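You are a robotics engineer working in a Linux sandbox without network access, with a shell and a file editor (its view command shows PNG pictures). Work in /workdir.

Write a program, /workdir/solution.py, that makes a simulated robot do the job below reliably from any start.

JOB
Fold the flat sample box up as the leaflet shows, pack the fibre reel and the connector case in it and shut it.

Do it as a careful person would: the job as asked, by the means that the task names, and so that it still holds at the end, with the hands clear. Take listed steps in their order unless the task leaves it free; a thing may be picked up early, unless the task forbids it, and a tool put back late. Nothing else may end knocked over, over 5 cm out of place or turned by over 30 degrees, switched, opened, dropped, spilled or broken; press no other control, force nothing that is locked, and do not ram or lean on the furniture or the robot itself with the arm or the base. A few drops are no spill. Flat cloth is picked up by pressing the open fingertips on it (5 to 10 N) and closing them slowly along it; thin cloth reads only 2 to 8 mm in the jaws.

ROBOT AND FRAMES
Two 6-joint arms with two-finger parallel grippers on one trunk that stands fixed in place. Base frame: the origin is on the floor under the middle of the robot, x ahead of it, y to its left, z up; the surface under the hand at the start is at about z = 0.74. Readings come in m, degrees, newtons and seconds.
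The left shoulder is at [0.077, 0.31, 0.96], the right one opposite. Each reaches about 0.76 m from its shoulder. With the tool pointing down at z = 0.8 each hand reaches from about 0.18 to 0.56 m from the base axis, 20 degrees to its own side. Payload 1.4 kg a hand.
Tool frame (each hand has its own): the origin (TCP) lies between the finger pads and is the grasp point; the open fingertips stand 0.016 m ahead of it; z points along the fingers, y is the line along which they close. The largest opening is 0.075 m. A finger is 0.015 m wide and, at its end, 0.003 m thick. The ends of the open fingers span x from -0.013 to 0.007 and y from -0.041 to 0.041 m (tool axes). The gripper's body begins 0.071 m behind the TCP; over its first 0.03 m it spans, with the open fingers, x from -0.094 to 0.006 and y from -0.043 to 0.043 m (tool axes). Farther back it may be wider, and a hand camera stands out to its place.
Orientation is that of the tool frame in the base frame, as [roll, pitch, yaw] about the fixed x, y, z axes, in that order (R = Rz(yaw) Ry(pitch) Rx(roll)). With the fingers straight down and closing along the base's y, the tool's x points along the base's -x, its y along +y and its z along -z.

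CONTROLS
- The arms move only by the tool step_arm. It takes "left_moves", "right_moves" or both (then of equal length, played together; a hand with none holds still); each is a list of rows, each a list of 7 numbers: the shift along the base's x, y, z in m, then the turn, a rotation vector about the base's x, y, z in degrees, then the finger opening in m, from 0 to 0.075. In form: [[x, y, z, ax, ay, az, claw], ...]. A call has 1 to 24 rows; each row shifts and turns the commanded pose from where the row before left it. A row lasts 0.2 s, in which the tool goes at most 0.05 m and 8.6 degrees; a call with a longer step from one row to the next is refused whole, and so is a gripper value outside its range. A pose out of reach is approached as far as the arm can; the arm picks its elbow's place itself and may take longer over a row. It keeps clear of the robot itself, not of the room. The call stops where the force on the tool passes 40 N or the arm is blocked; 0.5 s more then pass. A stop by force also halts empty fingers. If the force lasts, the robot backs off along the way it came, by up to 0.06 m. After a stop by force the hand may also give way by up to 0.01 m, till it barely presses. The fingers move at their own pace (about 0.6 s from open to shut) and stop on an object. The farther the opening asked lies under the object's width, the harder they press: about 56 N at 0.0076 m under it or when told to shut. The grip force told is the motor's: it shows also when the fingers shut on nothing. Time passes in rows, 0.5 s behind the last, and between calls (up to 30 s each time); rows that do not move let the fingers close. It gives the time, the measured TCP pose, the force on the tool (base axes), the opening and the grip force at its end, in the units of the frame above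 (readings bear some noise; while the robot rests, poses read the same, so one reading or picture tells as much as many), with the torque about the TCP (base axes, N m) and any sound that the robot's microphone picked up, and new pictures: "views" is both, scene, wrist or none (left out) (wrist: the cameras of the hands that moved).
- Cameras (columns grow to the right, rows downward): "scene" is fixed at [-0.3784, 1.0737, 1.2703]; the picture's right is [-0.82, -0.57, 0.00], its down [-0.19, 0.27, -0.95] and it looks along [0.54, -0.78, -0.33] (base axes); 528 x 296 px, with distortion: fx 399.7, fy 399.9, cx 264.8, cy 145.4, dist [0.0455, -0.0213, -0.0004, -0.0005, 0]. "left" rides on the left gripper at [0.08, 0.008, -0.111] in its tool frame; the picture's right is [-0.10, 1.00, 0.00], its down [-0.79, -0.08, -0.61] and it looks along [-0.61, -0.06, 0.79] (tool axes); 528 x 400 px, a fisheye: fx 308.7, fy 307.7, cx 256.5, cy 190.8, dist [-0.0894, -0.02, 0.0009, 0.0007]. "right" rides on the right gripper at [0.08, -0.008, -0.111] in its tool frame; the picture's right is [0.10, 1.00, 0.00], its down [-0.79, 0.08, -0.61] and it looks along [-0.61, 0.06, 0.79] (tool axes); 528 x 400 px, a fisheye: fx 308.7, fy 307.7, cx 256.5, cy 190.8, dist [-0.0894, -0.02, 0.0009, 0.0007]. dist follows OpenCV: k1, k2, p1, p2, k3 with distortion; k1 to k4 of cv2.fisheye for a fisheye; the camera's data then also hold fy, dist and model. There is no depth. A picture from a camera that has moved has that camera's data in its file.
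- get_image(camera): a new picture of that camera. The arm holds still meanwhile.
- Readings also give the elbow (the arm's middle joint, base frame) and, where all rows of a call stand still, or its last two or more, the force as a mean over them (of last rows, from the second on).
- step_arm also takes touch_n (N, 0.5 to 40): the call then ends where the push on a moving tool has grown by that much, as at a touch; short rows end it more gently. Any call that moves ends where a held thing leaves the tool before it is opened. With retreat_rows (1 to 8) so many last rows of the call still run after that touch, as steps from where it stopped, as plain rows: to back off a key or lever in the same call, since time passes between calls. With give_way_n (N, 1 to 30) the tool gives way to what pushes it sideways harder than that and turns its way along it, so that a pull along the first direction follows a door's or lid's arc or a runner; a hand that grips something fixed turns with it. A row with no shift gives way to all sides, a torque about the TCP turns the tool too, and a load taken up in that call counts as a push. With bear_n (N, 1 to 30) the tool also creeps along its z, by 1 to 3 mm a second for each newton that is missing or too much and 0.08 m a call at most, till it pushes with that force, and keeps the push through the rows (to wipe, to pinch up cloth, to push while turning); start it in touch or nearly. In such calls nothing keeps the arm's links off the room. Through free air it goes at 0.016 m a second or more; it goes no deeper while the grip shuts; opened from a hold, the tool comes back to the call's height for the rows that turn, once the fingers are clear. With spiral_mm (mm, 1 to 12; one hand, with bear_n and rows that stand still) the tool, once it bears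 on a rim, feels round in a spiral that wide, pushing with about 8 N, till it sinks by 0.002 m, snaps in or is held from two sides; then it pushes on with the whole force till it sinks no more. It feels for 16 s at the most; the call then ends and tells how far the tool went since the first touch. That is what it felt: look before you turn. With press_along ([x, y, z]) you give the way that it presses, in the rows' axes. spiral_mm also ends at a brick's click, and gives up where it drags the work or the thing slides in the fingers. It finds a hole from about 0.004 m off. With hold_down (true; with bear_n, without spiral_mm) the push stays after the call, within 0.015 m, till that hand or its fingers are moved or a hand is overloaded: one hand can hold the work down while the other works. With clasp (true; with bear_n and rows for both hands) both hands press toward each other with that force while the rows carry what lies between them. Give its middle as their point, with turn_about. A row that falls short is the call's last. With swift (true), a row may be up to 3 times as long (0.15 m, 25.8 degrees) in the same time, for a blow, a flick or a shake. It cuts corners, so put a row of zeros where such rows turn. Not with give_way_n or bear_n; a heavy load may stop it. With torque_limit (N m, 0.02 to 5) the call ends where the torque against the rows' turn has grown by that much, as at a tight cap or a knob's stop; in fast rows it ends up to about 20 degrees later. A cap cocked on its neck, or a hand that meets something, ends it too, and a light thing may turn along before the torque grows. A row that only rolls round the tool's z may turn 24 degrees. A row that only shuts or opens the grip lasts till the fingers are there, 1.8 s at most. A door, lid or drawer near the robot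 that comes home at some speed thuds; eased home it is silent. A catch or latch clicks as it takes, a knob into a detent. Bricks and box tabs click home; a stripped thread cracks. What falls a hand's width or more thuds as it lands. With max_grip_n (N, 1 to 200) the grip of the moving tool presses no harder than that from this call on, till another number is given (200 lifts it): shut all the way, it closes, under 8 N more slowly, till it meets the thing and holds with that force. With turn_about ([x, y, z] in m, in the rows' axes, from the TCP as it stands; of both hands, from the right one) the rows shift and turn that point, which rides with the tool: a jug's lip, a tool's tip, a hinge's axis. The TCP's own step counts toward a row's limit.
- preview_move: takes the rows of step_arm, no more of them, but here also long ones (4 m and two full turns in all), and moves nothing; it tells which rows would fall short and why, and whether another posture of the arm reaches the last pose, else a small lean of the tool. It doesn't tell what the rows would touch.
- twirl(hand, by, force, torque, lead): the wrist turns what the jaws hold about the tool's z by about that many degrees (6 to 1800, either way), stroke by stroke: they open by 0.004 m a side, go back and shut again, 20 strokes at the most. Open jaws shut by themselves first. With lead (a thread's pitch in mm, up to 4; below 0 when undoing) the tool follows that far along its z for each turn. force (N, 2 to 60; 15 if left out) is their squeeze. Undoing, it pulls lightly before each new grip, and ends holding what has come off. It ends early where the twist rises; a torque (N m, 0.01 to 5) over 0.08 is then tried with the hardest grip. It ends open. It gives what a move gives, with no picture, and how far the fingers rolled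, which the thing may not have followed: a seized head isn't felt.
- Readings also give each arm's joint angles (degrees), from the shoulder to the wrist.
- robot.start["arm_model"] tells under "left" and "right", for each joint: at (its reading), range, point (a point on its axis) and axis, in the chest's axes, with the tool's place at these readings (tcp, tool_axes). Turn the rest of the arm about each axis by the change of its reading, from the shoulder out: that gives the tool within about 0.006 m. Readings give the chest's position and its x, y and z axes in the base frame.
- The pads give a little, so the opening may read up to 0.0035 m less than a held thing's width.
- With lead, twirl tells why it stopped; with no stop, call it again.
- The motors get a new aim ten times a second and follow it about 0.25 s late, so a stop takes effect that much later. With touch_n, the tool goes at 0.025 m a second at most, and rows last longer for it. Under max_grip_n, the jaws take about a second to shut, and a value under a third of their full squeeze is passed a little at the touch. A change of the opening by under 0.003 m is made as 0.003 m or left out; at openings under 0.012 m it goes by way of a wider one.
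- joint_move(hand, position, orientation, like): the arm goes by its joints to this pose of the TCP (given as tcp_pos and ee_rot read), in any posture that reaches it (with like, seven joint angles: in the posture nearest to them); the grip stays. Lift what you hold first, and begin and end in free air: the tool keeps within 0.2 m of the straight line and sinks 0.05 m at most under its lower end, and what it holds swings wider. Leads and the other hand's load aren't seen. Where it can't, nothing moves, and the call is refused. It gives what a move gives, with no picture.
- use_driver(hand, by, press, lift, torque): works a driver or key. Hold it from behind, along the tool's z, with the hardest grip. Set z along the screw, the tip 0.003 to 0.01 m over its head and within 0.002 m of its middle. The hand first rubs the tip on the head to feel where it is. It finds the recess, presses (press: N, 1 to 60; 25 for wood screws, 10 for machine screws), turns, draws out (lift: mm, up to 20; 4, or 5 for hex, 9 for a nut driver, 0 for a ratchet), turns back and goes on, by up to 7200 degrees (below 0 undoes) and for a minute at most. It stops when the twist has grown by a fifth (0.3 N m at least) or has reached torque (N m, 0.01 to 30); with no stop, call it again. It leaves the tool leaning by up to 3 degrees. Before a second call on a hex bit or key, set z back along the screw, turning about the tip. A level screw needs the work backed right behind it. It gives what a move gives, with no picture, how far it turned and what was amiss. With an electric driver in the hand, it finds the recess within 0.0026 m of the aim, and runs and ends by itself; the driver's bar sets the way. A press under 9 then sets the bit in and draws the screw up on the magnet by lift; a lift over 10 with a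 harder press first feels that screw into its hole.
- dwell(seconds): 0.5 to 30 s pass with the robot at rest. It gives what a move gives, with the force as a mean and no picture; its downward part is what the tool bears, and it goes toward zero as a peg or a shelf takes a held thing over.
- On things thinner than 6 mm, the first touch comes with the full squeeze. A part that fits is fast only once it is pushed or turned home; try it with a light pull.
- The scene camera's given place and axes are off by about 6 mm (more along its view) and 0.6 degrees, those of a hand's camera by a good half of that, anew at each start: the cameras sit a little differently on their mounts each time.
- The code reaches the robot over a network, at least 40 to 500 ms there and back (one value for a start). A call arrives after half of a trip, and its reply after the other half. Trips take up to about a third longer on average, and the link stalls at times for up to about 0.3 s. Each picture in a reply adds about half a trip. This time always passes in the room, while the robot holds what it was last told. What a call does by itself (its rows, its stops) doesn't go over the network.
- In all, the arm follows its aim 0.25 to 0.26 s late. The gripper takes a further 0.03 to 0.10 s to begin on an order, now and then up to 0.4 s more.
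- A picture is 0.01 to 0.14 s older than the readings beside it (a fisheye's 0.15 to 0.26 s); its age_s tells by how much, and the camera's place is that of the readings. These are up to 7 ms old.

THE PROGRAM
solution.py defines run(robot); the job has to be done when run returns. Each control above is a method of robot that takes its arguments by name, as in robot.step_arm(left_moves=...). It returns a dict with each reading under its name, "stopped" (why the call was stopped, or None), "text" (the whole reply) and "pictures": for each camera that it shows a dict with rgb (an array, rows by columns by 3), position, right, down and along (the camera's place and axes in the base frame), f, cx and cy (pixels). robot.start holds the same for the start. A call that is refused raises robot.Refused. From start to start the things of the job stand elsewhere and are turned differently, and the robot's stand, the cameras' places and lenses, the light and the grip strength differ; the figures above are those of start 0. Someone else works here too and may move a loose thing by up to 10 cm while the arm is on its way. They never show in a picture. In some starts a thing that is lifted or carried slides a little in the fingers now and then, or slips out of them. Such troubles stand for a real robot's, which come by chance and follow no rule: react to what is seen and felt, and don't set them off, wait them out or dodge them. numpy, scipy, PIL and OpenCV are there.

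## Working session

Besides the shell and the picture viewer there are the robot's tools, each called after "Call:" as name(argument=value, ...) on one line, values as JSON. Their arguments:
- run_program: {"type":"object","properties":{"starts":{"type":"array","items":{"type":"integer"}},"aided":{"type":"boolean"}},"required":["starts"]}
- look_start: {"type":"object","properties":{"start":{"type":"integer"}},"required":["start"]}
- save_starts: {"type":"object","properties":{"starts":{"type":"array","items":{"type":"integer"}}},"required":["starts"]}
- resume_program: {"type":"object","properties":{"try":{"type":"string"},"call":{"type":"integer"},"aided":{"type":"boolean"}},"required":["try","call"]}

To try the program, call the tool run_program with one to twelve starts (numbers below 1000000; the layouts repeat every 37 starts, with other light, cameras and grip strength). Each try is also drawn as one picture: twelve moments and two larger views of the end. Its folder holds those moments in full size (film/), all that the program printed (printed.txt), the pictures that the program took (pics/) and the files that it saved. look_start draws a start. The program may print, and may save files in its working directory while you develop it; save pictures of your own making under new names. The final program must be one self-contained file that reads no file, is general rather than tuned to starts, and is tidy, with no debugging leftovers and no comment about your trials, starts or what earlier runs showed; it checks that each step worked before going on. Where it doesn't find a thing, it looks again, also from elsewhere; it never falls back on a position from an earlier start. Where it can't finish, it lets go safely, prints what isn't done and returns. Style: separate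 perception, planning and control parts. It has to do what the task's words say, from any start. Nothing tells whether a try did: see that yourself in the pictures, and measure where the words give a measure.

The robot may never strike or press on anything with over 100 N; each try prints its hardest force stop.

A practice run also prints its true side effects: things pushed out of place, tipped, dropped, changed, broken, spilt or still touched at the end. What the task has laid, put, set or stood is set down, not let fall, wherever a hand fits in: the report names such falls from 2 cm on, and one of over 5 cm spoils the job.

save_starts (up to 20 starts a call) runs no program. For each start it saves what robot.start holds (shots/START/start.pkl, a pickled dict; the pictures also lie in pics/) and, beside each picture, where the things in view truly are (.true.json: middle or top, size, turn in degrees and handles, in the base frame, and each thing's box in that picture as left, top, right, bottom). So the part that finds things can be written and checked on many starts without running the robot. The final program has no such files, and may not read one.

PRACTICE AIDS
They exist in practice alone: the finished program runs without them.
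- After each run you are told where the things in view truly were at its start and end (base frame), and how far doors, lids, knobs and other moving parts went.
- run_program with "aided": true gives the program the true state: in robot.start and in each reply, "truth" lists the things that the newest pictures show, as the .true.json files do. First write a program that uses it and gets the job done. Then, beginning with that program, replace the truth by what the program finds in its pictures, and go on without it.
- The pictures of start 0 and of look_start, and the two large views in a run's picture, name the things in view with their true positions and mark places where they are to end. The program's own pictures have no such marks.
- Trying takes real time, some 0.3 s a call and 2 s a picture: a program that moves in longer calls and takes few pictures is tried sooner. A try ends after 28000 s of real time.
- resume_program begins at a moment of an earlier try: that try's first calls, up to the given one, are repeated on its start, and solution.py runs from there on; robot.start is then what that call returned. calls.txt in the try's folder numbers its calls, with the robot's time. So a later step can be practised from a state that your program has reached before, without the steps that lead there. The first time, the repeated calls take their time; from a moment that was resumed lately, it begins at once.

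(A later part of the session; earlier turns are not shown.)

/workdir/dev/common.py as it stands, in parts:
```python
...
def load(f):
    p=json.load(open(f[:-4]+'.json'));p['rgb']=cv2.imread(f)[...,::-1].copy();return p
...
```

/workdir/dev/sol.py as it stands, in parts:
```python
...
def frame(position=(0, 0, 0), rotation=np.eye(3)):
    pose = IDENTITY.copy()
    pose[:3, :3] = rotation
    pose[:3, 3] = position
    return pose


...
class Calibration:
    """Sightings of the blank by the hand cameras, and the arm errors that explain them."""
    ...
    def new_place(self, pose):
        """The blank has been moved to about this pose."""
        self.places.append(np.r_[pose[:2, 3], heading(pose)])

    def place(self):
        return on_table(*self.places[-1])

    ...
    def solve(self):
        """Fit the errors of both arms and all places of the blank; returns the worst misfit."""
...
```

```bash
cd /workdir; cat dev/h.py dev/ed.py dev/brief.sh dev/calls.py; sed -n 1,60p dev/dj.py; cat dev/paper.py
```

```text
import sys,os,glob,pickle,time,traceback
import numpy as np
import sol
from sol import *
np.set_printoptions(suppress=True,linewidth=200,precision=4)
SHORT={'left side':'sL','right side':'sR','left front ear':'feL','right front ear':'feR','left back ear':'beL','right back ear':'beR','front wall':'fr','wall top':'rim','inner wall':'in','back wall':'bk','lid':'lid','lid flap':'flap','left lid wing':'wL','right lid wing':'wR'}
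class Spy:
    def __init__(s,robot): s.r=robot;s.start=robot.start;s.Refused=robot.Refused;s.n=0;s.log=[];s.last=robot.start;s.truth={};s.note(robot.start)
    def note(s,r):
        s.fresh={t['name']:t for t in r.get('truth',[])};s.truth.update(s.fresh)
    nbad=0
    def bad(s,r):
        print('  !!',s.n,r.get('stopped'),[l[:5]+l[58:220] for l in r['text'].split('\n') if 'out of reach' in l]);s.nbad+=1
        if s.nbad>s.maxbad: raise SystemExit('too many')
    maxbad=6
    def __getattr__(s,name):
        def call(**kw):
            r=getattr(s.r,name)(**kw);s.n+=1;s.note(r)
            if 'left_tcp_pos' in r and name!='preview_move': s.last=r
            rig=getattr(s,'__dict__').get('rig')
            s.log.append((s.n,name,kw,{k:v for k,v in r.items() if k!='pictures' or True},{h:(v.aim.copy(),v.q.copy(),rig.model(h).errors.copy(),v.play.copy()) for h,v in rig.servos.items()} if rig else None))
            if r.get('stopped') or ('out of reach' in r.get('text','') and name!='preview_move'): s.bad(r)
            for k in r:
                if 'sound' in k or 'heard' in k: print('  ~~',s.n,k,r[k])
            if 'click' in r.get('text',''): print('  ~~click',s.n)
            return r
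        return call
SPY=None
def st(label=''):
    T=SPY.fresh;o=[f"{SHORT[n[16:]]}={t['now']:.0f}" for n,t in sorted(T.items()) if n[16:] in SHORT and abs(t['now'])>.6]
    b=T.get('flat sample box')
    print(f'[{SPY.n}] {label}:',' '.join(o),'|',(b['centre'],b['yaw'],b['tilt']) if b else '',flush=True)
def truebox():
    import common;return common.boxpose(SPY.fresh if 'flat sample box' in SPY.fresh else SPY.truth)
def ck(obj,label):
    rig=obj if isinstance(obj,Rig) else obj.rig
    r=rig.robot;rig.robot=None
    pickle.dump((SPY.n,SPY.last['time_s'],SPY.last['left_tcp_pos'],SPY.last['right_tcp_pos'],obj,SPY.truth),open(f'ck_{label}.pkl','wb'));rig.robot=r
    print(f'CK {label} call {SPY.n}',flush=True)
def begin(robot):
    global SPY
    SPY=Spy(robot)
    if robot.start['time_s']==0: return SPY,None,None
    for f in sorted(glob.glob('/workdir/runs/*/ck_*.pkl'),reverse=True):
        try: n,t,l,r,obj,T=pickle.load(open(f,'rb'))
        except Exception: continue
        if 'left_tcp_pos' in robot.start and abs(t-robot.start['time_s'])<3 and np.allclose(l,robot.start['left_tcp_pos'],atol=3e-3) and np.allclose(r,robot.start['right_tcp_pos'],atol=3e-3):
            SPY.n=n;SPY.truth={**T,**SPY.truth};rig=obj if isinstance(obj,Rig) else obj.rig;rig.robot=SPY;SPY.rig=rig
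            print('resumed',f[14:]);return SPY,obj,os.path.basename(f)[3:-4]
    raise SystemExit("no checkpoint %s"%[robot.start.get(k) for k in("time_s","left_tcp_pos","right_tcp_pos")])
def finish(): pickle.dump(SPY.log,open('log.pkl','wb'))
def snap(*cams):
    for c in cams or('scene',): SPY.get_image(camera=c)
def sub(f,a,b,n=1):
    s=open(f).read();assert a in s,(f,a);open(f,'w').write(s.replace(a,b,n))
def cut(f,a,b,new=''):
    s=open(f).read();i=s.index(a);j=s.index(b,i);open(f,'w').write(s[:i]+new+s[j:])
import glob
H,ARM,HULL,B,SEE,CAL,C,P,W,S,A,J=[(glob.glob(f'/workdir/src/{n}_*.py')+[''])[0] for n in '00 10 15 20 30 40 50 60 62 64 70 80'.split()]
L='/workdir/src/75_look.py'
TR='/workdir/src/35_track.py'
#!/bin/bash
# brief.sh run from to : compact log
sed -n "/== $2 /,/CK ${3:-99} /p" /workdir/runs/$1/full.txt | grep -v '^\s*$' | grep -v '^CK' | tr '\n' ' ' | sed 's/ *| */|/g; s/== /\n== /g; s/ None//g; s/  */ /g'; echo
import sys,pickle,numpy as np
np.set_printoptions(suppress=True,linewidth=200,precision=3)
log=pickle.load(open(f'/workdir/runs/{sys.argv[1]}/log.pkl','rb'))
for n,name,kw,r,_ in log:
    if int(sys.argv[2])<=n<=int(sys.argv[3]):
        print(n,name[:4],*[f"{k[0]}{len(v)}" if 'moves' in k else f'{k}={v}' for k,v in kw.items()],*[f"{h[0]}{np.array(r[h+'_tcp_pos'])} F{np.round(r[h+'_force']).astype(int)} w{1000*r[h+'_width']:.0f}" for h in('left','right') if h+'_moves' in kw],r.get('heard') or '',(r.get('stopped') or '')[:60])
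"""dev job: truth-based observation, logging, checkpoints"""
from h import *
import h as H, sol
TN={'front':'front wall','rim':'wall top','inner':'inner wall','back':'back wall','lid':'lid','flap':'lid flap'}
for s,w in((-1,'left'),(1,'right')):
    TN['side',s]=w+' side';TN['front ear',s]=w+' front ear';TN['back ear',s]=w+' back ear';TN['wing',s]=w+' lid wing'
def tfolds(): return {k:H.SPY.truth['flat sample box '+v]['now'] for k,v in TN.items() if 'flat sample box '+v in H.SPY.truth}
def tpose():
    T=H.SPY.truth;b=T['flat sample box'];F=H.SPY.fresh;num=0j
    for n,ax in(('front wall',-1),('back wall',1),('left side',1j),('right side',-1j)):
        t=F.get('flat sample box '+n)
        if t:
            d=np.array(t['pivot'])-b['centre'];num+=complex(d[0],d[1])/(ax*1j)+.12*complex(*t['axis'][:2])/ax
    t=F.get('flat sample box lid')
    if t and b['tilt']>1: return on_table(*t['pivot'][:2],np.angle(num))@frame((0,-LID_Y,0))
    return on_table(*b['centre'][:2],np.angle(num))
def titem(n):
    t=H.SPY.truth[{'reel':'fibre reel','case':'connector case'}[n]];return frame((*t['centre'][:2],t['foot_top_z'][0]),rz(t['yaw']))
def fmt(x):
    if isinstance(x,(float,np.floating)): return f'{x:.0f}'
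    if isinstance(x,np.ndarray) and abs(x).max()>1.5: return str(x.round(1))
    if isinstance(x,Stroke): return f'{type(x).__name__}:{x.hand[0]}({x.camera},{x.tilt},{x.lean})@{x.crease[:2,3].round(2)}'
    if isinstance(x,Hold): return f'{type(x).__name__}:{x.hand[0]}@{x.spot[:2].round(2)}z{x.rotation[:2,2].round(1)}'
    if isinstance(x,Slide): return f'Slide:{[d.hand[0] for d in x.drags]}->{x.poses[-1][:2,3].round(2)},{np.degrees(heading(x.poses[-1])):.0f}'
    if isinstance(x,Carry): return f'Carry:{x.hand[0]}->{x.poses[-1][:2,3].round(2)},{np.degrees(heading(x.poses[-1])):.0f}'
    return str(x)
WATCH=[]
SNAP={}
def note(self,*w):
    if w[0] in SNAP: snap(*SNAP[w[0]]);state(w[0])
    f=tfolds();e='='+'+'.join(f'{f[n]:.0f}' for n in WATCH) if w[0] in('prise','sweep','tuck','roll','close','lift','pinch','drive','under','propped') else ''
    print(*(map(fmt,w[1:]) if e else ['\n'+w[0],*map(fmt,w[1:])]),end=e+' | ',sep=',' if e else ' ',flush=True)
Worker.note=note;Worker.busy=None
def watch(*n): WATCH[:]=n
def state(l=''):
    f=tfolds();B=tpose();print(f'\n[{H.SPY.n}] {l}',*[f"{SHORT[TN[k]]}={v:.0f}" for k,v in f.items() if abs(v)>.6],B[:2,3].round(3),f'{np.degrees(heading(B)):.1f}','tilt',H.SPY.truth['flat sample box']['tilt'],end=' ',flush=True)
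class TrueJob(Job):
    pics=True
    def observe(s,name=None,rocked=False):
        if s.pics: snap()
        s.planner.box=Box(s.off@tpose(),tfolds());state('obs')
        for n,i in s.planner.items.items(): i.pose=s.off@titem(n)
def calib(rig):
    P={k:Picture(v) for k,v in rig.robot.start['pictures'].items()};cal=rig.calibration
    tr=lambda h,T:rig.play({h:rig.swing(h,[rig.joints(h,T)],OPEN)})
    for h in HANDS: cal.mounts[h]=find_camera_mount([P[h]],inv(read_pose(rig.reading,h))@P[h].told)
    b,sc=search_blank(list(P.values()));cal.new_place(b);tr('right',rest_pose('right'))
    for h,s in(('left',1),('right',-1)):
        for (x,y,z),c,l,r in [((.36,.10,.93),150,-10,0),((.36,.06,.85),110,0,0),((.33,-.04,.83),170,10,20),((.40,.0,.85),80,-10,-15),((.30,.1,.82),120,20,-20)]:
            T=frame((x,y*s+.03,z),stance(c*s,l,r*s))
            if joint_room(rig.model(h).joints(T))<4: continue
            tr(h,T);rig.settle(h);p=rig.look(h);f=fit_blank(p,search_blank([p],cal.place())[0])
            if f is None: print(h,'nofit');continue
            cal.add(h,rig.servos[h].q,*f);w=cal.solve()
        tr(h,rest_pose(h))
def steps(robot,make,todo,upto=None):
    spy,job,label=begin(robot)
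    try:
        if job is None: job=make(spy);ck(job,'start');label='start'
        names=['start']+[n for n,_ in todo]
"""ideal robot: finds planning failures. usage: paper.py [-v] starts..."""
import sys,os,pickle,time,traceback;sys.path.insert(0,'/workdir/dev')
os.environ['OMP_NUM_THREADS']=os.environ['OPENBLAS_NUM_THREADS']='1'
import numpy as np,sol,common
from sol import *
from dj import fmt
np.set_printoptions(suppress=True,linewidth=200,precision=3)
V='-v' in sys.argv
def layout(n):
    f=f'/tmp/lay{n}.pkl'
    if not os.path.exists(f):
        st=pickle.load(open(f'/workdir/shots/{n}/start.pkl','rb'));T=common.truth(n)
        P={k:Picture(v) for k,v in st['pictures'].items()}
        edge=find_edge([P['left'],P['right']])[0];leaf=find_leaflet([P['scene']])[0]
        it={}
        for k,w in(('reel','fibre reel'),('case','connector case')):
            if w in T: it[k]=on_table(*T[w]['centre'][:2],np.radians(T[w]['yaw']))
            else: it[k]=find_item(Item(k,on_table(.45,-.2,0)),list(P.values()),True);print(n,'no truth for',k,it[k] is not None)
        box=common.boxpose(T) if 'flat sample box' in T else search_blank(list(P.values()))[0]
        pickle.dump((st,edge,leaf,it,box),open(f,'wb'))
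    return pickle.load(open(f,'rb'))
class Bot:
    def __init__(s,st): s.start=st
    def dwell(s,seconds): pass
class Pic:
    pass
LOG=[];S={}
def play(s,tracks,**o):
    S['rows']+=max(map(len,tracks.values()));S['calls']+=1
    pl=S['job'].planner
    n=max(map(len,tracks.values()))
    for i in list(range(0,n,3))+[n-1]:
        for h,t in tracks.items():
            q,w,wr=t[min(i,len(t)-1)];v=s.servos[h];v.aim=v.q=q;v.width=w;v.wrench=wr;v.strain=strain_for(h,q,wr)[0]
        P={h:pl.parked(h) for h in HANDS}
        g={'arms':gap_between(P['left'].balls,P['right'].balls),'guard':gap_between(P['left'].sent,P['right'].sent)-.012}
        for h in tracks:
            g['leaf']=min(g.get('leaf',1),pl.room.leaflet_gap(P[h].balls));g['body']=min(g.get('body',1),min(gap_to_block(P[h].sent,*b) for b in BODY_BLOCKS)-.01)
            g['item']=min([g.get('item',1)]+[it.gap(P[h].balls)+.003 for it in pl.items.values() if it is not S.get('item')])
        for k,x in g.items():
            if x<0: S['hits'][S['step'],k]=min(S['hits'].get((S['step'],k),0),round(1000*x))
    s.clicks+=1
    return True
Rig.play=play
Rig.width=lambda s,h:max(s.servos[h].width,S['item'].size[1] if S.get('item') and S.get('held') else .003)
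Rig.settle=lambda s,*a,**k:None
Servo.learn=lambda s:None
_dn=Job.draw_near
def dn(s,item):
    S['item']=item;S['moves']+=1
    l=Lookout.locate;Lookout.locate=lambda s,i:None
    try: _dn(s,item)
    finally: S['item']=None;Lookout.locate=l
Job.draw_near=dn
def look(s,h):
    p=Pic();p.hand=h;p.pose=s.camera(h,s.servos[h].q);return p
Rig.look=look
class FT:
    def __init__(s,before,expected,*a): s.box=expected;s.doubts={n:1 for n in CREASES}
    def fit(s,p): return s
    def quality(s,n=None): return 1
sol.Tracker=FT
sol.find_item=lambda item,p,anywhere=False:S['items'][item.name] if anywhere else item.pose
sol.plan_view=lambda *a:(np.ones((200,200),np.float32),np.array([.15,-.67]))
_tr=Worker.transfer
def tr(s,m):
    S['item']=m.item;S['held']=True
    try: return _tr(s,m)
    finally: S['item']=None;S['held']=False
Worker.transfer=tr
def note(s,*w):
    if w[0] in('plan','position','transfer'):
        if V: print('  ',*map(fmt,w))
        if w[0] in('plan','transfer'): S['worst']=min(S['worst'],w[2])
        if w[0]=='position' and w[2] is not None: S['moves']+=1
        if w[0]=='transfer' and w[5]>60: S['high']=max(S.get('high',0),round(w[5]))
Worker.note=note
def make(n):
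    st,edge,leaf,it,box=layout(n);edge[0,3]=min(edge[0,3],box[0,3]-.13,*[p[0,3]-.05 for p in it.values()]);job=Job(Bot(st));pl=job.planner;pl.room=Room(edge,leaf);pl.box=Box(box)
    S.clear();S.update(job=job,rows=0,calls=0,hits={},items=it,step=0)
    for v in job.rig.servos.values(): v.strain=np.zeros(6)
    for h in HANDS: job.worker.retire(h)
    S['hits']={}
    return job
def one(n,upto=99):
    job=make(n);out=[];c0=time.process_time();b=job.box.pose;r=job.planner.room
    head=f"{n}: {b[0,3]:.2f},{b[1,3]:.2f},{np.degrees(heading(b)):.0f} e{r.edge[0,3]:.2f} L{r.leaflet[0,3]:.2f},{r.leaflet[1,3]:.2f} |"
    for i,(name,f) in enumerate(job.steps()):
        if i==0: continue
        if i>upto: break
        S.update(step=i,worst=99,moves=0)
        if V: print('==',i,name)
        try: f()
        except Trouble as e:
            out.append(f'FAIL {i} {e}');
            if V: traceback.print_exc(limit=-4)
            break
        except Exception as e: out.append(f'CRASH {i} '+traceback.format_exc(limit=-1)[35:].replace('\n',' ')[:200]);break
        if S['worst']<5 or S['moves']: out.append(f"{i}:{'m'*S['moves']}"+(f"{S['worst']:.0f}" if S['worst']<5 else ''))
    print(head,*out,f"| {S['calls']}c {S['rows']//5}s cpu{time.process_time()-c0:.0f}",*[f'{k[1]}{k[0]}:{v}' for k,v in S['hits'].items()],f"high{S['high']}" if 'high' in S else '',flush=True)
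    return job
if __name__=='__main__':
    A=[a for a in sys.argv[1:] if a[0]!='-'];upto=next((int(a[2:]) for a in sys.argv if a[:2]=='-u'),99)
    N=[int(a) for a in A] or range(37)
    if len(N)==1: one(N[0],upto)
    else:
        from multiprocessing import Pool
        Pool(2).starmap(one,[(n,upto) for n in N],1)
def table(job,steps,focus,yaws=None,xs=np.arange(.29,.53,.03),ys=(-.12,-.05,.02,.09,.16,.23),mover=True):
    t=job.tactics;b=job.box
    for yaw in yaws or [np.degrees(heading(b.pose))]:
        print('yaw',round(yaw),'cols y',ys)
        for x in xs:
            row=[]
            for y in ys:
                p=on_table(x,y,np.radians(yaw))@frame((-focus[0],-focus[1],0));c=b.at(p);r=t.room_for(c)
                row.append(f'r{1000*r:.0f}' if r<.012 else '/'.join(f'{max(-99,1000*m(c,n).worth):.0f}' for m,n in steps)+(f'|{max(-99,1000*t.mover(b,p)[0]):.0f}' if mover else ''))
            print(f'{x:.2f}',*[f'{s:>11}' for s in row])
```

```bash
cd /workdir; grep -n '!!' runs/088_start*/full.txt | cut -c1-330; bash dev/brief.sh 088_start9 7 12 | cut -c1-1500
```

```text
runs/088_start2/full.txt:137:plan front 15 Roll:r(90,14,15)@[0.36 0.  ] Hold:l@[0.38 0.13]z[ 0.1 -0.4] None | 59,61,0,10=43+14+20 | 93,98,1,9=81+12+18 | 122,131,3,10=91+18+24 | 155,158,3,7=91+40+27 | 182,180,1,4=91+60+26 |   !! 418 stopped in row 10 (right hand): the held thing left the tool; the commanded pose is now the measur
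runs/088_start9/full.txt:136:[-1.1 20.2],137=91+81+100 |   !! 384 stopped in row 3 (right hand): the force on the tool passed its limit at 40 N (the readings are from after the stop); the commanded pose is now the measured one []
runs/088_start9/full.txt:153:plan ('wing', 1) 15 Sweep:l(90,33,0)@[0.36 0.04] Hold:r@[ 0.41 -0.01]z[-0.2  0.6] None |   !! 423 None ['left row 11 (row 11: the arm would meet the other arm; short by 0.009 m and 5.0 degrees)']
runs/088_start9/full.txt:154:  !! 424 None ['right row 1 (row 1: the arm would meet the other arm; short by 0.012 m and 1.0 degrees)']
runs/088_start9/full.txt:165:plan ('wing', -1) 12 Pinch:r(90,35,17)@[ 0.35 -0.01] None None | =0 | =0 |   !! 466 stopped in row 10 (right hand): the held thing left the tool; the commanded pose is now the measured one []

== 7 tucking in a back ear position 14 Carry:l->[0.47 0.09],180|fit 92|[287] lid=20 sR=86+3 feR=92 beR=-14 sL=79 feL=82 beL=-27 [0.472 0.087] 180 err -2,-0,0.2 plan ('back ear', 1) 16 Tuck:r(25,0,-14)@[0.38 0.01] Hold:l@[0.51 0.23]z[-0.1 -0.2]|15,25,-2,10=22|70,75,2,7=70|120,118,1,4=115|163,163,-0,5=161|171,172,0,5=170|fit 89 73 1|[303] lid=20 sR=81+4 feR=92 beR=95 sL=79 feL=82 beL=-27 [0.472 0.087] 180 err -2,-0,-0.0 
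== 8 tucking in a back ear position 9 Carry:l->[ 0.38 -0.03],158|fit 89|[315] lid=20 sR=86 feR=92 beR=95 sL=79 feL=82 beL=-27 [ 0.381 -0.035] 158 err -2,3,0.0 plan ('back ear', -1) 15 Tuck:r(-25,0,-14)@[ 0.43 -0.13] Hold:l@[0.47 0.09]z[ 0.1 -0.2]|4,11,1,10=8|56,59,1,7=60|104,103,2,4=102|148,149,1,5=147|171,170,-0,4=166|fit 87 64 2|[332] lid=20 sR=86 feR=92 beR=95 sL=75 feL=82 beL=91 [ 0.381 -0.035] 158 err -2,1,0.1 
== 9 rolling the front wall position 16|plan ('side', -1) 14 Carry:r->[ 0.38 -0.03],158|fit 82 69 1|[343] lid=21 sR=85 feR=92 beR=95 sL=88 feL=82 beL=91 [ 0.385 -0.029] 158 err -2,-1,-0.3 position 18|plan front 16 Pinch:l(-90,45,0)@[0.42 0.09] Hold:r@[ 0.38 -0.05]z[0.3 0.3] Hold:r@[ 0.36 -0.19]z[-0.1 0.2]|fit 90 92 1|[349] lid=15 sR=85 feR=92 beR=94 sL=87 beL=91 [ 0.386 -0.029] 158 err -2,0,0.1 =0+-0+0|=0+-0+0|24=11+16+19|24=63+18+24|fit 89 81 2|[366] fr=29+4 rim=6 in=10-10 lid=19+4 sR=85 feR=92 beR=94 sL=85 feL=82 beL=91 [ 0.383 -0.033] 157 err -2,1,-0.3 position 16|plan front 14 Roll:l(-90,14,0)@[0.4 0.04] Hold:r@[ 0.36 -0.08]z[0.3 0.3]|68,71,-2,10=60+11+15|95,102,-2,8=86+11+15|126,138,5,10=91+22+24|162,166,3,7=91+48+25|185,180,3,4=91+60+24|185,184,2,7=91+64+24|[12.7 1. ],308=90+97+51|[0.7 2.8],90=90+71+109|~~ 383 heard click, click ~~click 383 [-1.1 20.2],137=91+81+100|!! 384 stopped in row 3 (right hand): the force on the tool passed its limit at 40 N (the readings are from after the stop); the commanded pose is now the measured one [] =89+80+99|fit 90 83 11|fit 77 86 10|[391] fr=89-4 rim=80+6 in=99+6 lid=19+4 sR=89 feR=90 beR=94 sL=89 feL=90-8 beL=91 [ 0.385 -0.032] 157 err -4,2,-0.4 
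== 10 creasing a wing position 11 Carry:l->[0.44 0.22],180|fit 82|[404] fr=89-4 rim=80 in=99 lid=19+3 sR=92 feR=90 beR=94 sL=89 feL=90 beL=91 [0.44 0.219] 180 err 1,-0,-0.3 plan ('wing', 1) 14 Pinch:l(90,35,0)@[ 0.36 -0. ]|=0|=0|24=50|24=100|fit 74 34 3|fit 79 66 2|[420] fr=89-5 rim=80 in=99 lid=20 sR=92 feR=90 beR=94 wR=51 sL=89 beL=91 [0.435 0.22 ] -178 err -2,1,-0.2 position 17|plan ('wing', 1) 15 Sweep:l(90,33,0)@[0.36 0.04] Hold:r@[ 0.41 -0.01]z[-0.2 0.6]|!! 423 ['left row 11 (row 11: the arm would meet the other arm; short by 0.009 m and 5.0 degrees)'] !! 424 ['right row 1 (row 1: the arm would meet the other arm; short by 0.012 m and 1.0 degrees)'] 64,67,-2,10=67|84,89,-1,9=90|106,113,-1,8=116|130,134,-2,5=136|151,151,-2,3=155|168,171,-3,3=172|fit 77 86 3|[447] rim=80 in=99 lid=18 sR=91+3 feR=90 beR=94 wR=97+5 sL=89 beL=91 [0.44 0.215] 179 err -2,1,-0.2 
== 11 creasing a wing position 9 Carry:l->[0.45 0.2 ],135|fit 83|[459] rim=80 in=99 lid=19 sR=92 feR=90 beR=94 wR=97+4 sL=89 beL=91 [0.448 0.203] 136 err -0,1,-0.1 plan ('wing', -1) 12 Pinch:r(90,35,17)@[ 0.35 -0.01]|=0|=0|!! 466 stopped in row 10 (right hand): the held thing left the tool; the commanded pose is now the measured one [] 0=-1|fit 72 88 6|fit 74 82 3|[473] fr=89-5 rim=80 in=99 lid=19 sR=92 beR=94 wR=97 sL=89 beL=91 wL=-1+5 [0.438 0.224] 130 err -1,1,-0.3 position 15|plan ('wing', -1) 13 Pinch:r(90,45,17)@[0.32 0.02]|=-1|=-1|23=42|23=101|fit 72 87 6|fit 74 82 3|[489] fr=89-5 rim=80 in=99 lid=18-3 sR=92 beR=94 wR=97-3 sL=89 beL=91 wL=52-4 [0.442 0.223] 129 err -0,2,0.1 position 12 Carry:l->[0.35 0.29],180|fit 83|[501] fr=89-5 rim=80 in=99 lid=18-3 sR=92 beR=94 wR=97 sL=89 beL=91 wL=51-4 [0.346 0.282] 180 err 3,1,-0.8 plan ('wing', -1) 15 Sweep:l(90,10,0)@[0.43 0.1 ] Hold:r@[0.35 0.05]z[0.3 0.3]|62,65,-4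,10=60|82,102,-2,9=89|119,126,-2,7=116|143,143,-1,7=134|160,162,0,6=157|172,173,-0,6=171|fit 78 76 2|[523] fr=89-5 rim=80 in=99 lid=18 sR=92-3 beR=94 wR=97 sL=89 beL=91 wL=97-3 [0.345 0.282] -180 err -2,0,-0.2 
== 12 creasing the flap position 13|plan flap 11 Pinch:l(90,35,17)@[0.39 0.03]|=1|=1|24=54|24=102|fit 76 89 4|fit 78 91 2|[540] fr=89-5 rim=80 in=99 lid=19 flap=52 sR=92-3 beR=94 wR=97 sL=89 beL=91 wL=97 [0.342 0.28 ] -179 err 0,0,-0.2 position 19|plan flap 17 Sweep:r(90,33,0)@[0.39 0.02] Hold:l@[0.34 0.09]z[ 0.1 -0.1]|64,67,-2,10=64|84,94,1,10=89|111,122,7,8=118|128,132,1,5=129|fit 71 71 3|fit 74 80 2|[558] fr=89-5 rim=80 in=99 lid=18 flap=66-3 sR=92 beR=94 wR=97 sL=89 beL=91 wL=97 [0.343 0.28 ] 180 err 0,3,-1.0 
```

```bash
cd /workdir; sed -n '/^class Stroke/,/^class Prise/p;/^class Raise/,$p' src/62_ways.py; sed -n 1,16p src/62_ways.py
```

```text
class Stroke:
    """The way of the fingertips round a crease, in the crease's frame; angles are the panel's."""

    FINE, STEER = 0.0005, 0
    MIDDLE = np.array([0.001, 0, TIP])

    def __init__(self, hand, crease, length, moment, camera, tilt, lean, cost=0.0):
        self.hand, self.crease, self.length, self.moment, self.cost = hand, crease, length, moment, cost
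        self.camera, self.tilt, self.lean = camera, tilt, lean

    def rotation(self, angle):
        return ry(-self.tilt) @ stance(self.camera, self.lean)

    def ahead(self, direction, angle=0):
        """How far the shut fingertips reach from their middle in a direction."""
        along = self.rotation(angle)[::2].T @ direction
        return abs(along[:2]) @ (0.006, 0.003)

    def goal(self, tip, force=(0, 0), angle=0):
        pose = self.crease @ placed((tip[0], 0, tip[1]), self.rotation(angle), self.MIDDLE)
        return Goal(pose, 0.0, self.crease[:3, :3] @ (force[0], 0, force[1]))

    def tip_of(self, tool):
        return apply(inv(self.crease) @ tool, self.MIDDLE)[::2]

    @staticmethod
    def axes(angle):
        """Directions out along the panel and round the crease."""
        cosine, sine = np.cos(np.radians(angle)), np.sin(np.radians(angle))
        return np.array([-cosine, sine]), np.array([sine, cosine])

    def behind(self, angle, radius):
        """Where the fingertips are when they push on the panel's outer face."""
        out, onward = self.axes(angle)
        return radius * out - (CARD / 2 + self.ahead(onward, angle)) * onward

    def progress(self, tool, near):
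        """The angle, near a guess, that the stroke has come to, and how far the tool is off its way there."""
        angles = near + np.arange(-40, 25, 0.5)
        misses = [norm(self.tip_of(self.pushing(angle).pose) - self.tip_of(tool)) for angle in angles]
        return angles[np.argmin(misses)], min(misses)

    def force(self, angle, inward, share=1.0):
        out, onward = self.axes(angle)
        return share * self.moment / self.length * onward - inward * out


class Prise(Stroke):
class Raise(Stroke):
    """The fingertips raise the back wall by the lid's hinge.

    The angle is the back wall's. A lid that lies too low for the hand is first lifted by its edge."""

    NEAR = 0.009

    def __init__(self, *arguments, box):
        super().__init__(*arguments)
        self.box = box
        self.rest, self.roomy = box.angle("back") + box.angle("lid"), 116 - self.tilt
        self.low = self.rest < self.roomy - 12
        self.start = box.angle("back") + 0.18 * max(0, self.roomy - self.rest)
        edge = apply(inv(self.crease), box.on("lid", 0, FLAP_Y))
        self.depth = np.clip((edge[2] - 0.009) / np.cos(np.radians(self.tilt)), 0.02, 0.045)

    def on_lid(self, wall, lid, tip, push, pull):
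        """A goal for angles of the back wall and of the lid from level; the tip is given from the lid's hinge."""
        out, onward = self.axes(lid)
        goal = self.goal(WALL * self.axes(wall)[0] + tip, push * (onward + pull * out), lid)
        goal.box = self.box.folded({"back": wall, "lid": lid - wall})
        return goal

    def lifting(self, lid):
        wall = np.interp(lid, (self.rest, self.roomy), (self.box.angle("back"), self.start))
        flush, push = 104 - self.tilt, 0.8 * self.moment / LID * np.clip((lid - self.rest) / 25, 0, 1)
        if lid >= flush:
            return self.on_lid(wall, lid, self.behind(lid, LID - self.depth), 1.3 * push, 0)
        up, forward = self.axes(flush)
        tip = LID * self.axes(lid)[0] - self.depth * up - (self.ahead(forward) + CARD / 2) * forward
        return self.on_lid(wall, lid, tip, push, np.interp(lid, (30, flush), (-0.6, 0)))

    def sliding(self, radius, drag=0.6):
        push = 0.55 * self.moment / max(radius, 0.045)
        return self.on_lid(self.start, self.roomy, self.behind(self.roomy, radius), push, -drag)

    def pushing(self, angle, share=1.0):
        lid = max(self.roomy + 0.3 * (angle - self.start), angle + max(self.box.angle("lid"), 28) + 7)
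        lever = self.NEAR + WALL * np.cos(np.radians(lid - angle))
        return self.on_lid(angle, lid, self.behind(lid, self.NEAR), share * self.moment / lever,
                           np.interp(lid - angle, (35, 60), (0.15, 0.4)))

    def ready(self):
        goal = self.lifting(self.rest) if self.low else self.pushing(self.start, 0)
        return Goal(frame(-0.02 * self.crease[:3, 0]) @ goal.pose, 0.0, box=self.box.folded({"lid": 90}))

    def keys(self):
        pushes = [self.pushing(angle) for angle in (self.start + 12, 90)]
        pushes[0].box = pushes[1].box
        return [self.ready()] + [self.lifting(self.roomy)] * int(self.low) + pushes

    @classmethod
    def options(cls, hand, crease, length, moment, **details):
        for camera, tilt, lean in product((90, -90), (45, 36), (0, 18, -18)):
            yield cls(hand, crease, length, moment, camera, tilt, lean, 0.0002 * (45 - tilt + abs(lean) / 2), **details)


class Shut(Stroke):
    """The fingertips push the lid, and with it the back wall, over the box. The angle is the lid's from the table."""

    STEER, RADIUS, WAITING = 150, 0.05, 144

    def __init__(self, *arguments, box):
        super().__init__(*arguments)
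        self.box, self.start = box, box.angle("back") + box.angle("lid")

    def rotation(self, angle):
        return ry(-np.interp(angle, (95, 165), (self.tilt, 32))) @ stance(self.camera, self.lean)

    def wall(self, angle):
        return np.interp(angle, (min(self.start, 140), 145, 160), (self.box.angle("back"), 88, 90))

    def bearing(self, angle, force):
        goal = self.goal(WALL * self.axes(self.wall(angle))[0] + self.behind(angle, self.RADIUS), force, angle)
        goal.box = self.box.folded({"back": self.wall(angle), "lid": angle - self.wall(angle)})
        return goal

    def pushing(self, angle, share=1.0):
        out, onward = self.axes(angle)
        lever = self.RADIUS + WALL * np.cos(np.radians(angle - self.wall(angle)))
        return self.bearing(angle, 0.85 * share * self.moment / lever * (onward + 0.15 * out))

    def keys(self):
        return [self.pushing(max(self.start, 75), 0), self.pushing(120), self.bearing(165, (5.5, -10)), self.bearing(180, (3, -15))]

    @classmethod
    def options(cls, hand, crease, length, moment, **details):
        for camera, tilt, lean in product((90, -90), (45, 36), (0, 18, -18)):
            yield cls(hand, crease, length, moment, camera, tilt, lean, 0.0002 * (45 - tilt + abs(lean) / 2), **details)


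class Shoehorn(Stroke):
    """Fingers at the front wall. They hold the box by its rim, then catch the edge of the springy flap
    on their face and lead it in behind the rim. The angle is their tilt away from the lid."""

    LEANING = 38

    def rotation(self, angle):
        return ry(angle) @ stance(self.camera, self.lean)

    def hold(self):
        return Hold(self.hand, apply(self.crease, (0.151, 0, 0.0445)), self.goal((0, 0), angle=self.LEANING).pose[:3, :3], 9)

    def stages(self, lid, flap):
        """Rows of: the lid's angle, the force of the hand on the lid (2), and the tips (2), force (2) and tilt of this one."""
        landing = max(lid, 156)
        out, onward = self.axes(landing + flap)
        up, forward = self.axes(90 + self.LEANING)
        edge = (0, WALL) + LID * self.axes(landing)[0] + TUCK * out - CARD / 2 * onward
        first, bent = edge - 0.01 * up + 0.0046 * forward, np.array([0.139, 0.055])
        push = np.interp(flap, (45, 70, 90), (4.2, 3, 1.5))
        return np.array([(lid, 1.3, -2, *first, 0, 0, self.LEANING),
                         (landing, 2.2, -5.5, *first, -0.9, 1.2, self.LEANING),
                         (landing + 1, 1.8 + 0.7 * push, -6.5, *(first + bent) / 2, -0.7 * push, 1.5, 30),
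                         (160, 2.2 + push, -8, *bent, -push, 1.8, 20),
                         (163, 2.2 + push, -9, 0.139, 0.049, -push, 2, 10),
                         (168, 2.2 + push, -12, 0.139, 0.049, -push, 2.5, 10),
                         (174, 5, -15, 0.14, 0.049, -2.5, 2.5, 10)])

    def leading(self, stage, shift=(0, 0)):
        return self.goal(stage[3:5] + shift, stage[5:7], stage[7])

    def keys(self):
        return [self.hold().pressing(), self.leading(self.stages(150, 65)[-2])]

    @classmethod
    def options(cls, hand, crease):
        for camera, lean in product((90, -90), (0, 15, -15)):
            yield cls(hand, crease, 0, 0, camera, 0, lean, 0.0002 * abs(lean))


class Transfer:
    """Fingers that take an item by its sides and set it down elsewhere, by way of some poses."""

    FINE = 0.0002

    def __init__(self, hand, item, grasp, target, cost=0.0):
        self.hand, self.item, self.grasp, self.target, self.cost = hand, item, grasp, target, cost
        self.loose, self.way = item.size[1] + 0.012, []

    def goal(self, pose, width, height=0.0):
        return Goal(frame(height * UP) @ pose @ self.grasp, width)

    def keys(self):
        return [self.goal(self.item.pose, OPEN), self.goal(self.target, self.loose),
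                self.goal(self.target, self.loose, 0.04)]

    @staticmethod
    def grasps(item):
        for camera, lean in product(range(0, 360, 30 if item.name == "reel" else 180), (0, 15, -15, 30, -28, 45, -40)):
            yield placed((0, 0, 0.012), stance(camera, lean), (0, 0, 0.008)), 0.0001 * abs(lean)
CREASE_MOMENT = 1.25    # N m for each metre of crease

# kind of panel: reach from crease to edge, length of crease, places along it, places of the holding hand
FOLDS = {
    "side": (0.043, 0.146, (-0.04, 0, 0.03), (0.06, 0.085), (-0.045, 0, 0.045)),
    "wing": (0.035, 0.132, (-0.012, 0.015, 0.04), (0.055, 0.08), (-0.025, 0.005, 0.04)),
    "flap": (0.035, 0.157, (-0.045, 0, 0.045), (0.055, 0.07), (-0.045, 0, 0.045)),
    "front": (0.0915, 0.174, (-0.015, 0.015), (0.06, 0.085), (-0.045, 0, 0.045)),
    "lid": (0.178, 0.164, (-0.035, 0, 0.035), (0.018,), (-0.035, 0, 0.035)),
    "back": (0.221, 0.173, (-0.04, 0, 0.04), (0.03, 0.06), (-0.045, 0, 0.045)),
}


def kind(name):
    return name[0] if isinstance(name, tuple) else name
```

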